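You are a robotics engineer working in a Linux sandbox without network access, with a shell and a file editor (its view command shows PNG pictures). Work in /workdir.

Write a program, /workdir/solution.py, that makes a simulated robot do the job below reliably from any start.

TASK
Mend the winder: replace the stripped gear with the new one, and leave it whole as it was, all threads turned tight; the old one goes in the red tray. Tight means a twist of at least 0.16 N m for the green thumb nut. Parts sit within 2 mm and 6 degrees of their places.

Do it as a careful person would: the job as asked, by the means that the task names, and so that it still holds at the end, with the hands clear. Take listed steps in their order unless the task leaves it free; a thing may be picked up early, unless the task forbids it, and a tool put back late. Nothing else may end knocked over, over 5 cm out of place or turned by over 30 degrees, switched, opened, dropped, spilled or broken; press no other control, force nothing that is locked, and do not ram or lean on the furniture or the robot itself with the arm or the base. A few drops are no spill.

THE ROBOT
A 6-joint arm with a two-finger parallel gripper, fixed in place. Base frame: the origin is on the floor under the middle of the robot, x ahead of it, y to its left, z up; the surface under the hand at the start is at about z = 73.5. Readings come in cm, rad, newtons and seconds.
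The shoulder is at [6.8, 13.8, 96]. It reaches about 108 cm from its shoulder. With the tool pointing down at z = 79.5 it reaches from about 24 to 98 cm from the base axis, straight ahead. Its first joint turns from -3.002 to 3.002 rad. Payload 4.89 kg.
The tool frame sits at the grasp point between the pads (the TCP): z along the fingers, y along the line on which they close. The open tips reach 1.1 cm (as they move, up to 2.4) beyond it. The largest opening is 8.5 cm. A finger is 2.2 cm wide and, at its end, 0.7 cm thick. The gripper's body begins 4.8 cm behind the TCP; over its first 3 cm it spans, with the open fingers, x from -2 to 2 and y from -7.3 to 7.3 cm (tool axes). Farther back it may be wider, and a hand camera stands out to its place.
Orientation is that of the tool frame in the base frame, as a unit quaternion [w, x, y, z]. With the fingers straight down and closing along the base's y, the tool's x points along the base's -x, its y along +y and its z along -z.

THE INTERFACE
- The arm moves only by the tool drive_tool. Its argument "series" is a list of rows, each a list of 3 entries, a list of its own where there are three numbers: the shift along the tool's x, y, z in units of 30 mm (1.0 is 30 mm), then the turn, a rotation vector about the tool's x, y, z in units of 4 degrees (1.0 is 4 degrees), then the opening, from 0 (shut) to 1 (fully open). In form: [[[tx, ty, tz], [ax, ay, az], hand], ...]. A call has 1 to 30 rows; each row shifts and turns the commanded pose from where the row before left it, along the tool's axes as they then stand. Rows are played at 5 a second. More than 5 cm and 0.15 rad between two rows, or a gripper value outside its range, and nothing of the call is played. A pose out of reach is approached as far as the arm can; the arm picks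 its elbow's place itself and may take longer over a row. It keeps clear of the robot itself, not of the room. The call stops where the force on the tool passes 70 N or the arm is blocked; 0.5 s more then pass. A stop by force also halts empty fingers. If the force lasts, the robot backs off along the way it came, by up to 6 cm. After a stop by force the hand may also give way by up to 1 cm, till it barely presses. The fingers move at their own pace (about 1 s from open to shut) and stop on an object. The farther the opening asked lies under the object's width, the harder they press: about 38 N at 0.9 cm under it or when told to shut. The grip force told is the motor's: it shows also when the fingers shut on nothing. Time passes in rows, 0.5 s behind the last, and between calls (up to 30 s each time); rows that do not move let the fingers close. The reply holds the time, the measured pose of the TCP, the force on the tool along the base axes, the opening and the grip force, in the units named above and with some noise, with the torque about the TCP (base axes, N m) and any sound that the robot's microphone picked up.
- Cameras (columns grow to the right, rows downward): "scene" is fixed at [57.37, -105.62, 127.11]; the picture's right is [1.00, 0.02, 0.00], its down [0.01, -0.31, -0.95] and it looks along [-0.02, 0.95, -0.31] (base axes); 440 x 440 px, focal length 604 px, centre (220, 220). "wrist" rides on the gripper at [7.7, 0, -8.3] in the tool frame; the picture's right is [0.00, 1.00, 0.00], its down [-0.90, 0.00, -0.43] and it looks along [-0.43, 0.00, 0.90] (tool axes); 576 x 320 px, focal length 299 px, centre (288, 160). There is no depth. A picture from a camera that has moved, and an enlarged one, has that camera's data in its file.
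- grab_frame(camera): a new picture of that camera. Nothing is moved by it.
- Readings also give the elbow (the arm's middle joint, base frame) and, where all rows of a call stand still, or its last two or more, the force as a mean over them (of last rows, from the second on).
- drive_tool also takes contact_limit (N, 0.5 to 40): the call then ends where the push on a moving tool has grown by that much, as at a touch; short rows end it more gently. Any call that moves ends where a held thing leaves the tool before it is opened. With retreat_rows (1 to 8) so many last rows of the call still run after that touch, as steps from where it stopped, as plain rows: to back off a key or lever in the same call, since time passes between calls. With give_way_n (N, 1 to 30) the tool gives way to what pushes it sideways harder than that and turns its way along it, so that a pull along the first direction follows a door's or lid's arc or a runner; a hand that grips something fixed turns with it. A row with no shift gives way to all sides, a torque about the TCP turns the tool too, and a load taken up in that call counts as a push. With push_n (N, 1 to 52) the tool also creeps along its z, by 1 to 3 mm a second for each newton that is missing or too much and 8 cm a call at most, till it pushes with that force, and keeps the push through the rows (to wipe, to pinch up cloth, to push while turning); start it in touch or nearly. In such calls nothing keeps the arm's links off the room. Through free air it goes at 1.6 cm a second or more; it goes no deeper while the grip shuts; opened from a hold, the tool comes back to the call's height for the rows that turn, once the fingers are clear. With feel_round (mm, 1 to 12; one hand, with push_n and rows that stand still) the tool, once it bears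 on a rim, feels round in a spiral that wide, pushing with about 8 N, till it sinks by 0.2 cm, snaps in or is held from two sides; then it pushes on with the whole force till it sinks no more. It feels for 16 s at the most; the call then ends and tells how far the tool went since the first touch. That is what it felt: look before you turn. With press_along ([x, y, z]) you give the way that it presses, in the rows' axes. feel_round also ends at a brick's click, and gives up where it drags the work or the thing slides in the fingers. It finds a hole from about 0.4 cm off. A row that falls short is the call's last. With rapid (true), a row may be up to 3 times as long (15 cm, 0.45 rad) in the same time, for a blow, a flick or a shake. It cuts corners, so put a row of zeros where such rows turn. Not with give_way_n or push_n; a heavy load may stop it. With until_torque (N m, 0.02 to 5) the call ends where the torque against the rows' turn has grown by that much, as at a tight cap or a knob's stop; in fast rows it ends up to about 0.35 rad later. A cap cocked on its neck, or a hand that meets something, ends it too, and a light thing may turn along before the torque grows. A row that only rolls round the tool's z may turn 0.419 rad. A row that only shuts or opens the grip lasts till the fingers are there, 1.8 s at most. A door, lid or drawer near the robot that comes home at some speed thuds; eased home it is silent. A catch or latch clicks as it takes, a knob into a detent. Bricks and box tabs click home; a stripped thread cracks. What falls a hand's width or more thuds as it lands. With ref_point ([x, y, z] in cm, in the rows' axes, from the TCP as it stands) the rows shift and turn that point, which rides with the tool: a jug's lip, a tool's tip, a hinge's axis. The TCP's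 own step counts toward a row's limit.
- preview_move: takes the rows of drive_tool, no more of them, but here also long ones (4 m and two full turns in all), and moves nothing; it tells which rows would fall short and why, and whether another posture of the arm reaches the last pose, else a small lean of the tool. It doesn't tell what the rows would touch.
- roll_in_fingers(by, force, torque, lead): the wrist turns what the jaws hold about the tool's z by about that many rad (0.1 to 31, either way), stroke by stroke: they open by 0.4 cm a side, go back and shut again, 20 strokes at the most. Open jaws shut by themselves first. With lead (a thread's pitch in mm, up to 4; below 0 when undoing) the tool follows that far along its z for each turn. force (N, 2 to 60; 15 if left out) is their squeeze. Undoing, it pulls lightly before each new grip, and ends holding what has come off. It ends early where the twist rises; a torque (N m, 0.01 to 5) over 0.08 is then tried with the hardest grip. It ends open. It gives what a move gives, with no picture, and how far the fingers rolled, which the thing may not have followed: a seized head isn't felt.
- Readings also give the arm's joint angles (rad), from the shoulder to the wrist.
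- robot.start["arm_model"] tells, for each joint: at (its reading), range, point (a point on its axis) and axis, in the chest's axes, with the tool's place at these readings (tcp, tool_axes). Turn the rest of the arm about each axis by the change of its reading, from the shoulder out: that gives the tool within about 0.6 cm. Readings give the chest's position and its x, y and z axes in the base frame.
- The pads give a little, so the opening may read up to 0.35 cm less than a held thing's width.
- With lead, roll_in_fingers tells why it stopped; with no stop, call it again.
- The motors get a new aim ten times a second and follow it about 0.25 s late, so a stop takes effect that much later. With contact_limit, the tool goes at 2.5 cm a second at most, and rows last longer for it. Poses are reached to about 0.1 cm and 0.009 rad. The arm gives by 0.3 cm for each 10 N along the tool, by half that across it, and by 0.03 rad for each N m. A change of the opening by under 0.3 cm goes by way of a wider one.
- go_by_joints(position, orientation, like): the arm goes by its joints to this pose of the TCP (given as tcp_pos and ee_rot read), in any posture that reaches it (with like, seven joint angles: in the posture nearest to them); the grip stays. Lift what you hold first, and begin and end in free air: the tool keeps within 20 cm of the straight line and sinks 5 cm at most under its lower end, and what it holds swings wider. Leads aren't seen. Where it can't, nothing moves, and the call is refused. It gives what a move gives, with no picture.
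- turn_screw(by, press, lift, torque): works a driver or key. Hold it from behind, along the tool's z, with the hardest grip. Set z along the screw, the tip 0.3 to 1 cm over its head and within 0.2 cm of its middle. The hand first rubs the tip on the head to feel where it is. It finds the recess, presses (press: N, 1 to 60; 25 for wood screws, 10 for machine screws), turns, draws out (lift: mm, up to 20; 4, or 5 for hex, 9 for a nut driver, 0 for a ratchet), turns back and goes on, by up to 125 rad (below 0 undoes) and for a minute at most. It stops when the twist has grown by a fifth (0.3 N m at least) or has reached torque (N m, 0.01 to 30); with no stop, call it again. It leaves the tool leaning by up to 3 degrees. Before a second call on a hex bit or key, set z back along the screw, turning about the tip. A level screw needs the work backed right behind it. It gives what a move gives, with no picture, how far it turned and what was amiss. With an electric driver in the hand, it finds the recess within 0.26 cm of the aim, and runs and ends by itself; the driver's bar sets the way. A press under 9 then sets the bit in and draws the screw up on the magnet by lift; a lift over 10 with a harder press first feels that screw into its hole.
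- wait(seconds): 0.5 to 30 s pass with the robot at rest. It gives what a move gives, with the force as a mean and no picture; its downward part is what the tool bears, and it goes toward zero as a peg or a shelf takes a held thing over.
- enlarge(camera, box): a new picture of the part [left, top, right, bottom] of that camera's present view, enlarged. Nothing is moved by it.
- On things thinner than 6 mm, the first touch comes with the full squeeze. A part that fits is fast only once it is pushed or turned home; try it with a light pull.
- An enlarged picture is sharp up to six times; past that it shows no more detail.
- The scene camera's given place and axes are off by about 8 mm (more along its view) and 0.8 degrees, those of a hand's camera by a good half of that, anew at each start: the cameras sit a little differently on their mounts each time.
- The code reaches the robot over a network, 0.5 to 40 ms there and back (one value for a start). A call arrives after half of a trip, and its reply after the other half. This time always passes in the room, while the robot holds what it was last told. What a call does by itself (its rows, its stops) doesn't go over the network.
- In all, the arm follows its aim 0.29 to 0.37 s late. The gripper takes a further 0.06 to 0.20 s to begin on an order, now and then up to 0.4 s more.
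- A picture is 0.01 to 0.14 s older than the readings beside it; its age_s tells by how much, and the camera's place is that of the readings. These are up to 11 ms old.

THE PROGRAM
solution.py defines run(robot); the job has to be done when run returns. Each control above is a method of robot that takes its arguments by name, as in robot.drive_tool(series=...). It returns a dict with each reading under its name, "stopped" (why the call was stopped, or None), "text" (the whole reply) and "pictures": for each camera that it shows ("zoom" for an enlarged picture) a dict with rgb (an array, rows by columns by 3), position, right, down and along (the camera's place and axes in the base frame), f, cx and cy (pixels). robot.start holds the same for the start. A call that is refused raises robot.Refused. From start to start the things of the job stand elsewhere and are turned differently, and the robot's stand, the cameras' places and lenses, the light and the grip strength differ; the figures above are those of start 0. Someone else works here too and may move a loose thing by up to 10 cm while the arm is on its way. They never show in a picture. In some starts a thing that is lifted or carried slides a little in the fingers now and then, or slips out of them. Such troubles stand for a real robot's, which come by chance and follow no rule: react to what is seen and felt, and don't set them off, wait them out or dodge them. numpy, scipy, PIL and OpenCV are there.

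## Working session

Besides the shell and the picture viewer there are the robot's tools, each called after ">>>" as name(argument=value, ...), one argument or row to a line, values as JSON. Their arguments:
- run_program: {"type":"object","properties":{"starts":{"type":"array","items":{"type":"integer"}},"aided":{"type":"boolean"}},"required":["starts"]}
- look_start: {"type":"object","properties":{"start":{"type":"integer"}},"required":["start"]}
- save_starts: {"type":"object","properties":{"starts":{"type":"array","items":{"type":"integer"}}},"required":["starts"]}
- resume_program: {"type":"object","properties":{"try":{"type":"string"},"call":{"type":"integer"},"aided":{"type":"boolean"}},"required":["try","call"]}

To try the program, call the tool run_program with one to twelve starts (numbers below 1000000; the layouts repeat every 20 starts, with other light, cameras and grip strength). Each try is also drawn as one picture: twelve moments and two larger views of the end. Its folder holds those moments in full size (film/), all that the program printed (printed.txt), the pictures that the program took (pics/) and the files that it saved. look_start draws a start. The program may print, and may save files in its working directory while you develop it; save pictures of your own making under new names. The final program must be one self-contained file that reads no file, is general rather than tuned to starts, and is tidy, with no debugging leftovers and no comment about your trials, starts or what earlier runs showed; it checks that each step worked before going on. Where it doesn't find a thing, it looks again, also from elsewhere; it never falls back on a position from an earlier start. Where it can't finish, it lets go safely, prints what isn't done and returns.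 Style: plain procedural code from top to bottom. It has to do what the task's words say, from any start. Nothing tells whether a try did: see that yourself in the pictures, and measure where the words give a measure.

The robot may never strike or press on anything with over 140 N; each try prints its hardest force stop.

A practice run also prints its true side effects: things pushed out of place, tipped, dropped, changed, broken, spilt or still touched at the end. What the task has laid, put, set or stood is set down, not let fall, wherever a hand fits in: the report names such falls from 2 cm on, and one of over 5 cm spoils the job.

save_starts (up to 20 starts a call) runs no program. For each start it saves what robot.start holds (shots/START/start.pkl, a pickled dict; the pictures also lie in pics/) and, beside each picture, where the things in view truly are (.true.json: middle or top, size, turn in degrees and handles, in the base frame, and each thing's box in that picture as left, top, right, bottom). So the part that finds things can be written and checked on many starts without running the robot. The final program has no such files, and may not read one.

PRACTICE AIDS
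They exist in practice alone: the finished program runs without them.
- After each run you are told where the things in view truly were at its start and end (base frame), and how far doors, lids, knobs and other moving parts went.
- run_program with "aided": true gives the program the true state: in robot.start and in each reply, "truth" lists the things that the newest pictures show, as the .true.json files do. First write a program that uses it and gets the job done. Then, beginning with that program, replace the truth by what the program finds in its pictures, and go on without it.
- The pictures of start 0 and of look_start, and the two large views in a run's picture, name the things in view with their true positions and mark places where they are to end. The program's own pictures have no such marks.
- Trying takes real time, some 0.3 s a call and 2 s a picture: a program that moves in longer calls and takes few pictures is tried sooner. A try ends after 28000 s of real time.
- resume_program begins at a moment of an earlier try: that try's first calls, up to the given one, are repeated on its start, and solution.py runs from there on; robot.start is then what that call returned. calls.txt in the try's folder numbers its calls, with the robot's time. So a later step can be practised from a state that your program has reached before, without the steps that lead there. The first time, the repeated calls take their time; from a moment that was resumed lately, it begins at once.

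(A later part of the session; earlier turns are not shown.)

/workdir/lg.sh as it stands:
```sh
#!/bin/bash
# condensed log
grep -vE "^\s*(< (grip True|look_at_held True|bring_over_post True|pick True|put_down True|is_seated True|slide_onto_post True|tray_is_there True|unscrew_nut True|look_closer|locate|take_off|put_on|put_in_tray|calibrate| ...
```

>>> run_program(
  starts=[4,5,6,7,9,10,11,12],
  aided=true,
)

```text
start 4: the program ran to its end; ended at 995 s after 425 calls; force stops 0; side effects: none; picture: runs/020_start4/film.png
truly, at the start (base frame, cm): new gear middle [83.5, 1.4, 74.8], turned -48.0 degrees; string drum middle [56.4, 2.7, 80.5], turned -45.0 degrees; hand crank middle [56.1, 3.0, 83.6], turned -45.0 degrees; green thumb nut middle [56.4, 2.7, 83.5], turned -45.0 degrees; stripped gear middle [56.4, 2.7, 77.8], turned -45.0 degrees; red tray top [47.9, 25.3, 73.9], turned -45.0 degrees; winder leaflet middle [72.6, 28.4, 86.8], turned -46.0 degrees; red tray middle [47.9, 25.3, 74.9], turned -45.0 degrees
truly, at the end (base frame, cm): new gear middle [56.5, 2.7, 77.8], turned -45.0 degrees; string drum middle [56.5, 2.7, 80.5], turned 135.0 degrees; hand crank middle [47.5, 25.4, 75.4], turned -42.0 degrees; green thumb nut middle [48.4, -5.2, 74.2], turned 90.0 degrees; stripped gear middle [47.9, 25.4, 75.2], turned -45.0 degrees; red tray top [47.9, 25.3, 73.9], turned -45.0 degrees; red tray middle [47.9, 25.3, 74.9], turned -45.0 degrees; winder leaflet middle [72.6, 28.4, 86.8], turned -46.0 degrees
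Stopped: the fingers cannot get at the crank. Not done: put on the crank; screw the thumb nut tight; check the red tray.
mount [-0.12  0.33  0.5 ] [ 0.51 -0.09 -0.25] post [56.41  2.66 73.54] real s 2150

start 5: the program ran to its end; ended at 1725 s after 700 calls; force stops 0; side effects: none; picture: runs/020_start5/film.png
truly, at the start (base frame, cm): new gear middle [74.2, -27.6, 74.8], turned -92.0 degrees; string drum middle [63.5, -4.4, 80.5], turned -45.0 degrees; hand crank middle [63.2, -4.1, 83.6], turned -45.0 degrees; green thumb nut middle [63.5, -4.4, 83.5], turned -45.0 degrees; stripped gear middle [63.5, -4.4, 77.8], turned -45.0 degrees; red tray top [55.0, 18.2, 73.9], turned -45.0 degrees; red tray middle [55.0, 18.2, 74.9], turned -45.0 degrees; winder leaflet middle [84.6, 2.8, 86.8], turned -35.0 degrees
truly, at the end (base frame, cm): new gear middle [63.5, -4.4, 77.8], turned 44.0 degrees; string drum middle [63.5, -4.4, 80.5], turned -136.0 degrees; hand crank middle [63.2, -4.1, 83.6], turned -45.0 degrees; green thumb nut middle [63.5, -4.4, 83.5], turned -32.0 degrees; stripped gear middle [55.0, 18.2, 75.2], turned -45.0 degrees; red tray top [55.0, 18.2, 73.9], turned -45.0 degrees; red tray middle [55.0, 18.2, 74.9], turned -45.0 degrees; winder leaflet middle [84.6, 2.8, 86.8], turned -35.0 degrees
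The winder is mended and the stripped gear lies in the red tray.
mount [-0.12 -0.49 -0.08] [-0.27 -0.16  0.28] post [63.51 -4.38 73.58] real s 3269

start 6: the program ran to its end; ended at 1264 s after 422 calls; force stops 0; side effects: tw drum on the floor; picture: runs/020_start6/film.png
truly, at the start (base frame, cm): new gear middle [65.8, -6.1, 74.8], turned -28.0 degrees; string drum middle [67.0, 6.2, 80.5], turned -45.0 degrees; hand crank middle [66.8, 6.5, 83.6], turned -45.0 degrees; green thumb nut middle [67.0, 6.2, 83.5], turned -45.0 degrees; stripped gear middle [67.0, 6.2, 77.8], turned -45.0 degrees; red tray top [58.5, 28.8, 73.9], turned -45.0 degrees; red tray middle [58.5, 28.8, 74.9], turned -45.0 degrees
truly, at the end (base frame, cm): new gear middle [65.8, -6.1, 74.8], turned -28.0 degrees; string drum middle [43.4, -12.0, 2.0], turned -1.0 degrees; hand crank middle [51.9, 16.8, 75.2], turned -45.0 degrees; green thumb nut middle [53.5, 4.1, 74.2], turned 122.0 degrees; stripped gear middle [67.1, 6.2, 77.8], turned -46.0 degrees; red tray top [58.5, 28.8, 73.9], turned -45.0 degrees
Stopped: the drum was not found. Not done: take off the drum; lay the stripped gear in the red tray; put on the new gear; put on the drum; put on the crank; screw the thumb nut tight; check the red tray.
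mount [-0.05 -0.23 -0.39] [-0.07  0.34  0.2 ] post [67.03  6.2  73.54] real s 3431

start 7: the program ran to its end; ended at 1344 s after 532 calls; force stops 0; side effects: none; picture: runs/020_start7/film.png
truly, at the start (base frame, cm): new gear middle [78.5, -15.0, 74.8], turned -9.0 degrees; string drum middle [67.0, -0.8, 80.5], turned -45.0 degrees; hand crank middle [66.8, -0.6, 83.6], turned -45.0 degrees; green thumb nut middle [67.0, -0.8, 83.5], turned -45.0 degrees; stripped gear middle [67.0, -0.8, 77.8], turned -45.0 degrees; red tray top [58.5, 21.8, 73.9], turned -45.0 degrees; red tray middle [58.5, 21.8, 74.9], turned -45.0 degrees; winder leaflet middle [90.9, 18.5, 86.8], turned -42.0 degrees
truly, at the end (base frame, cm): new gear middle [67.0, -0.8, 77.8], turned -45.0 degrees; string drum middle [67.0, -0.8, 80.5], turned -45.0 degrees; hand crank middle [66.6, -0.5, 83.6], turned -45.0 degrees; green thumb nut middle [67.0, -0.8, 83.5], turned -62.0 degrees; stripped gear middle [58.6, 21.7, 75.2], turned 180.0 degrees; red tray top [58.5, 21.8, 73.9], turned -45.0 degrees; red tray middle [58.5, 21.8, 74.9], turned -45.0 degrees; winder leaflet middle [90.9, 18.5, 86.8], turned -42.0 degrees
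The winder is mended and the stripped gear lies in the red tray.
mount [ 0.04 -0.14  0.2 ] [ 0.25 -0.2  -0.27] post [67.01 -0.86 73.52] real s 2733

start 9: the program ran to its end; ended at 954 s after 364 calls; force stops 0; side effects: none; picture: runs/020_start9/film.png
truly, at the start (base frame, cm): new gear middle [61.9, -22.4, 74.8], turned -63.0 degrees; string drum middle [60.0, -0.8, 80.5], turned -45.0 degrees; hand crank middle [59.7, -0.6, 83.6], turned -45.0 degrees; green thumb nut middle [60.0, -0.8, 83.5], turned -45.0 degrees; stripped gear middle [60.0, -0.8, 77.8], turned -45.0 degrees; red tray top [51.5, 21.8, 73.9], turned -45.0 degrees; red tray middle [51.5, 21.8, 74.9], turned -45.0 degrees; winder leaflet middle [80.0, 17.5, 86.8], turned -45.0 degrees
truly, at the end (base frame, cm): new gear middle [60.0, -0.8, 77.8], turned -45.0 degrees; string drum middle [59.9, -0.8, 80.5], turned -45.0 degrees; hand crank middle [59.6, -0.5, 83.6], turned -45.0 degrees; green thumb nut middle [60.0, -0.8, 83.5], turned -52.0 degrees; stripped gear middle [51.5, 21.7, 75.2], turned -60.0 degrees; red tray top [51.5, 21.8, 73.9], turned -45.0 degrees; red tray middle [51.5, 21.8, 74.9], turned -45.0 degrees; winder leaflet middle [80.0, 17.5, 86.8], turned -45.0 degrees
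The winder is mended and the stripped gear lies in the red tray.
mount [ 0.55 -0.27 -0.63] [-0.09  0.33 -0.14] post [59.97 -0.84 73.52] real s 1197

start 10: the program ran to its end; ended at 1346 s after 527 calls; force stops 0; side effects: none; picture: runs/020_start10/film.png
truly, at the start (base frame, cm): new gear middle [93.8, 1.5, 74.8], turned -119.0 degrees; string drum middle [81.2, -0.8, 80.5], turned -45.0 degrees; hand crank middle [80.9, -0.6, 83.6], turned -45.0 degrees; green thumb nut middle [81.2, -0.8, 83.5], turned -45.0 degrees; stripped gear middle [81.2, -0.8, 77.8], turned -45.0 degrees; red tray top [72.7, 21.8, 73.9], turned -45.0 degrees; red tray middle [72.7, 21.8, 74.9], turned -45.0 degrees
truly, at the end (base frame, cm): new gear middle [81.2, -0.8, 77.8], turned -136.0 degrees; string drum middle [81.1, -0.8, 80.5], turned 135.0 degrees; hand crank middle [80.8, -0.5, 83.6], turned -45.0 degrees; green thumb nut middle [81.2, -0.8, 83.5], turned -64.0 degrees; stripped gear middle [72.7, 21.7, 75.2], turned -45.0 degrees; red tray top [72.7, 21.7, 73.9], turned -45.0 degrees; red tray middle [72.7, 21.7, 74.9], turned -45.0 degrees; winder leaflet middle [100.5, 20.0, 86.8], turned -44.0 degrees
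The winder is mended and the stripped gear lies in the red tray.
mount [-0.27  0.13  0.44] [-0.19  0.24  0.11] post [81.21 -0.85 73.58] real s 2968

start 11: the program ran to its end; ended at 994 s after 483 calls; force stops 0; side effects: tw worn was dropped, not set down; picture: runs/020_start11/film.png
truly, at the start (base frame, cm): new gear middle [86.4, -24.0, 74.8], turned -70.0 degrees; string drum middle [67.0, -7.9, 80.5], turned -45.0 degrees; hand crank middle [66.8, -7.6, 83.6], turned -45.0 degrees; green thumb nut middle [67.0, -7.9, 83.5], turned -45.0 degrees; stripped gear middle [67.0, -7.9, 77.8], turned -45.0 degrees; red tray top [58.5, 14.7, 73.9], turned -45.0 degrees; red tray middle [58.5, 14.7, 74.9], turned -45.0 degrees; winder leaflet middle [89.1, 10.2, 86.8], turned -43.0 degrees
truly, at the end (base frame, cm): new gear middle [86.4, -24.0, 74.8], turned -70.0 degrees; string drum middle [55.7, -0.4, 75.5], turned -45.0 degrees; hand crank middle [67.5, -24.4, 75.2], turned -45.0 degrees; green thumb nut middle [59.0, -16.1, 74.2], turned -45.0 degrees; stripped gear middle [82.1, 1.2, 75.1], turned -55.0 degrees; red tray top [58.5, 14.7, 73.9], turned -45.0 degrees; winder leaflet middle [90.2, 11.7, 86.8], turned -43.0 degrees; red tray middle [58.5, 14.7, 74.9], turned -45.0 degrees
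Stopped: the stripped gear could not be laid in the tray. Not done: lay the stripped gear in the red tray; put on the new gear; put on the drum; put on the crank; screw the thumb nut tight; check the red tray.
mount [-0.01 -0.05 -0.04] [ 0.   -0.06 -0.2 ] post [67.05 -7.92 73.59] real s 1908

start 12: the program ran to its end; ended at 1002 s after 412 calls; force stops 0; side effects: none; picture: runs/020_start12/film.png
truly, at the start (base frame, cm): new gear middle [75.9, -16.1, 74.8], turned -82.0 degrees; string drum middle [67.0, -0.8, 80.5], turned -45.0 degrees; hand crank middle [66.8, -0.6, 83.6], turned -45.0 degrees; green thumb nut middle [67.0, -0.8, 83.5], turned -45.0 degrees; stripped gear middle [67.0, -0.8, 77.8], turned -45.0 degrees; red tray top [58.5, 21.8, 73.9], turned -45.0 degrees; red tray middle [58.5, 21.8, 74.9], turned -45.0 degrees
truly, at the end (base frame, cm): new gear middle [67.0, -0.9, 77.8], turned -45.0 degrees; string drum middle [67.0, -0.8, 80.5], turned -45.0 degrees; hand crank middle [77.4, 0.5, 75.0], turned 39.0 degrees; green thumb nut middle [59.0, -9.1, 74.2], turned -45.0 degrees; stripped gear middle [58.5, 21.6, 75.2], turned -45.0 degrees; red tray top [58.5, 21.8, 73.9], turned -45.0 degrees; winder leaflet middle [92.0, 6.0, 86.8], turned -63.0 degrees; red tray middle [58.5, 21.8, 74.9], turned -45.0 degrees
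Stopped: the fingers cannot get at the crank. Not done: put on the crank; screw the thumb nut tight; check the red tray.
mount [ 0.36 -0.44 -0.15] [-0.14 -0.04  0.16] post [67.03 -0.84 73.54] real s 2735
```

```bash
cd /workdir; for s in 4 12; do echo "=== $s"; ./lg.sh runs/020_start$s | sed -n '/DROP crank/,$p' | grep -v "score 0.[0-3]" | cut -c1-170; done; echo "=== 6"; ./lg.sh runs/020_start6 | sed -n '/DROP drum/,$p' | head -12 | cut -c1-170; echo "=== 11";  ./lg.sh runs/020_start11 | sed -n '/DROP/,$p' | grep -vE "upright.*score 0.[0-3]|red tray" | cut -c1-190 | head -70
```

```text
=== 4
 *** DROP crank at u -19.9 v 8.3
 !!#392 hand crank MOVED [ 0.33 -0.01 0.85] -> [47.5 25.4 75.4] yaw 1->-42 tilt 2 127
 > slide_onto_post (crank) t=901.2 call=395
 < bring_over_post False
 < slide_onto_post False
 > locate (crank) t=908.7 call=399
 fit064 upright crank <[47.17 24.39 75. ] y-41.3 t5.4> score 0.50 13.7s TRUE [47.5, 25.4, 75.4] foot 73.1 y-42.0 t127
 fit065 tumbled crank <[46.88 24.09 76.38] y-41.5 t128.5> score 0.88 143.0s TRUE [47.5, 25.4, 75.4] foot 73.1 y-42.0 t127
 > pick (crank) t=960.8 call=422
 < plan_grasp None
> give_up () t=960.8 call=422
< give_up None
=== 12
 *** DROP crank at u 6.3 v 0.7
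 !!#379 hand crank MOVED [ 0.34 -0. 0.81] -> [77.4 0.5 75. ] yaw 0->39 tilt 4 90
 > slide_onto_post (crank) t=911.3 call=382
 < bring_over_post False
 < slide_onto_post False
 > locate (crank) t=917.5 call=386
 fit079 tumbled crank <[78.8 -0.53 74.99] y39.4 t90.9> score 0.76 44.7s TRUE [77.4, 0.5, 75.0] foot 73.4 y39.0 t90
 fit080 tumbled crank <[78.82 -0.52 74.98] y39.3 t90.9> score 0.76 43.4s TRUE [77.4, 0.5, 75.0] foot 73.4 y39.0 t90
 fit081 tumbled crank <[77.11 0.28 77.16] y-140.5 t87.3> score 0.44 46.1s TRUE [77.4, 0.5, 75.0] foot 73.4 y39.0 t90
 > pick (crank) t=968.1 call=409
 < plan_grasp None
> give_up () t=968.1 call=409
< give_up None
=== 6
 *** DROP drum at u 0.1 v -0.4
 !!#148 string drum MOVED [ 0.03 -0.06 0.56] -> [ 41.6 -13.4 24.9] yaw -75->-32 tilt 8 28
 !!#149 string drum MOVED [ 41.6 -13.4 24.9] -> [ 43.3 -11.6 2.4] yaw -32->-1 tilt 28 11
 #149 {} [66.87, 5.89, 89.36] F [-0.23, 0.24, 0.03] open 5.18 0.0 ['heard: thud']
 !!#150 string drum MOVED [ 43.3 -11.6 2.4] -> [ 43.4 -12. 2. ] yaw -1->-1 tilt 11 0
 > put_down (drum ([55.4 -4.09 73.54] [80.87 -8.95 73.54] [ 73.46 -12.86 73.54] [46.86 10.02 73.54])) t=490.2 call=151
 < put_down False
 > locate (drum) t=494.8 call=154
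 fit028 upright drum <[65.22 3.43 75.34] y-33.3 t1.0> score 0.09 6.2s TRUE [43.4, -12.0, 2.0] foot 0.0 y-1.0 t0
 fit029 upright drum <[64.07 1.92 77.94] y-28.0 t0.5> score 0.06 6.1s TRUE [43.4, -12.0, 2.0] foot 0.0 y-1.0 t0
 fit030 upright drum <[63.43 2.28 79.2 ] y39.6 t0.9> score 0.04 5.9s TRUE [43.4, -12.0, 2.0] foot 0.0 y-1.0 t0
 fit031 tumbled drum <[65.71 -1.6 77.25] y162.5 t72.9> score 0.23 113.6s TRUE [43.4, -12.0, 2.0] foot 0.0 y-1.0 t0
=== 11
 *** DROP stripped gear at u 2.5 v 1.4
 !!#144 stripped gear MOVED [0.04 0.02 2.27] -> [82.2 1.1 75.1] yaw -59->-54 tilt 6 145
 !!#145 stripped gear MOVED [82.2 1.1 75.1] -> [82.1 1.2 75.1] yaw -54->-55 tilt 145 143
 > spots_in_tray (stripped gear) t=453.1 call=147
 < spots_in_tray ()
 > put_down (stripped gear ([51.16 -9.84 73.59] [46.16 -4.94 73.59] [44.33 2.47 73.59] [ 78.59 -31.14 73.59])) t=456.8 call=148
 < put_down False
 > locate (stripped gear) t=461.2 call=151
 fit027 tumbled stripped gear <[81.32 1.18 76.06] y125.4 t142.6> score 0.76 43.9s TRUE [82.1, 1.2, 75.1] foot 71.3 y-55.0 t143
 > pick (stripped gear) t=518.0 call=177
 < plan_grasp way <[82.31 0.37 77. ] y165.8 t136.4> lean 44 cost 4.45 w 6.4
 #180 {} [82.17, -0.68, 91.15] F [-0.9, -0.6, 0.2] open 8.53 0.0 ['out of reach, approached as far as the arm can: row 12 (row 12: joint 3 at its end (1 is at the shoulde
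 < grip False
 #183 {'cl': 20} [81.9, -0.53, 92.35] F [0.9, 0.0, -0.2] open 8.53 0.0 ['out of reach, approached as far as the arm can: row 2 (row 2: joint 3 at its end (1 is at the sho
 < pick False
 > locate (stripped gear) t=529.7 call=183
 fit030 tumbled stripped gear <[81.36 1.19 75.98] y86.5 t142.7> score 0.76 120.7s TRUE [82.1, 1.2, 75.1] foot 71.3 y-55.0 t143
 > pick (stripped gear) t=584.5 call=226
 < plan_grasp way <[82.35 0.39 77. ] y165.8 t136.4> lean 44 cost 4.45 w 6.4
 #229 {} [82.21, -0.24, 90.75] F [0.8, -0.3, 1.3] open 8.53 0.2 ['out of reach, approached as far as the arm can: row 12 (row 12: joint 3 at its end (1 is at the shoulder
 < grip False
 #232 {'cl': 20} [81.98, -0.21, 91.99] F [-0.1, -0.4, -0.2] open 8.53 0.0 ['out of reach, approached as far as the arm can: row 2 (row 2: joint 3 at its end (1 is at the 
 < pick False
 > locate (stripped gear) t=595.4 call=232
 fit033 tumbled stripped gear <[81.36 1.19 76.01] y86.4 t142.7> score 0.76 70.9s TRUE [82.1, 1.2, 75.1] foot 71.3 y-55.0 t143
 > pick (stripped gear) t=650.2 call=275
 < plan_grasp way <[82.21 1.17 77.31] y175.8 t157.2> lean 23 cost 4.89 w 6.4
 !!#280 winder leaflet MOVED [89.1 10.2 86.8] -> [89.7 10.9 86.8] yaw -43->-43 tilt 0 0
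 fit035 stripped gear <[81.36 1.27 76.18] y86.6 t142.7> score 0.68 0.8s TRUE [82.1, 1.2, 75.1] foot 71.3 y-55.0 t143
 !!#283 winder leaflet MOVED [89.8 11. 86.8] -> [90.1 11.4 86.8] yaw -43->-43 tilt 0 0
 #283 {'cl': 6} [83.4, 1.35, 80.35] F [-0.8, -0.3, 0.0] open 8.53 0.1 [TOUCH5]
 < grip False
 < pick False
 > locate (stripped gear) t=673.4 call=286
 fit037 tumbled stripped gear <[81.37 1.2 75.98] y177.6 t142.7> score 0.76 124.3s TRUE [82.1, 1.2, 75.1] foot 71.3 y-55.0 t143
 > pick (stripped gear) t=727.7 call=310
 < plan_grasp way <[82.36 0.4 77. ] y165.5 t136.5> lean 43 cost 4.44 w 6.4
 #313 {} [82.27, -0.19, 90.8] F [0.4, 0.0, 0.2] open 8.53 0.0 ['out of reach, approached as far as the arm can: row 12 (row 12: joint 3 at its end (1 is at the shoulder);
 < grip False
 #316 {'cl': 20} [82.05, -0.11, 91.81] F [1.2, 0.5, 0.1] open 8.53 0.1 ['out of reach, approached as far as the arm can: row 2 (row 2: joint 3 at its end (1 is at the sho
 < pick False
 > locate (stripped gear) t=738.6 call=316
 fit040 tumbled stripped gear <[81.36 1.2 75.98] y125.5 t142.8> score 0.76 100.5s TRUE [82.1, 1.2, 75.1] foot 71.3 y-55.0 t143
 > pick (stripped gear) t=793.4 call=359
 < plan_grasp way <[82.36 0.4 76.99] y165.7 t136.3> lean 44 cost 4.45 w 6.4
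 #362 {} [82.2, -0.46, 90.88] F [0.2, 0.2, -0.6] open 8.53 0.2 ['out of reach, approached as far as the arm can: row 12 (row 12: joint 3 at its end (1 is at the shoulder)
 < grip False
 #365 {'cl': 20} [81.93, -0.38, 92.05] F [-0.3, 0.1, 0.7] open 8.53 0.0 ['out of reach, approached as far as the arm can: row 2 (row 2: joint 3 at its end (1 is at the sh
 < pick False
 > locate (stripped gear) t=803.1 call=365
 fit043 tumbled stripped gear <[81.35 1.18 75.99] y86.4 t142.7> score 0.74 125.3s TRUE [82.1, 1.2, 75.1] foot 71.3 y-55.0 t143
 > pick (stripped gear) t=857.9 call=408
 < plan_grasp way <[82.34 0.38 77. ] y165.5 t136.5> lean 44 cost 4.45 w 6.4
 #411 {} [82.17, -0.36, 90.99] F [0.5, 0.0, -0.1] open 8.53 0.0 ['out of reach, approached as far as the arm can: row 12 (row 12: joint 3 at its end (1 is at the shoulder
 < grip False
 #414 {'cl': 20} [81.92, -0.2, 92.05] F [0.3, 0.0, 0.4] open 8.53 0.0 ['out of reach, approached as far as the arm can: row 2 (row 2: joint 3 at its end (1 is at the shou
 < pick False
 > locate (stripped gear) t=868.8 call=414
 fit046 tumbled stripped gear <[81.35 1.18 75.99] y-93.6 t142.8> score 0.75 98.1s TRUE [82.1, 1.2, 75.1] foot 71.3 y-55.0 t143
 > pick (stripped gear) t=923.6 call=457
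 < plan_grasp way <[82.2 1.16 77.3 ] y175.8 t157.2> lean 23 cost 4.90 w 6.4
 fit048 stripped gear <[81.37 1.25 76.17] y-93.4 t142.8> score 0.67 0.7s TRUE [82.1, 1.2, 75.1] foot 71.3 y-55.0 t143
 !!#465 winder leaflet MOVED [90.1 11.4 86.8] -> [90.2 11.7 86.8] yaw -43->-43 tilt 0 0
 #465 {'cl': 6} [82.65, 1.29, 78.59] F [-0.2, 0.6, 0.5] open 8.53 0.1 [TOUCH10]
 < grip False
 < pick False
 > locate (stripped gear) t=948.1 call=468
 fit050 tumbled stripped gear <[81.35 1.21 76. ] y125.5 t142.9> score 0.76 90.2s TRUE [82.1, 1.2, 75.1] foot 71.3 y-55.0 t143
> give_up () t=960.2 call=480
< give_up None
```

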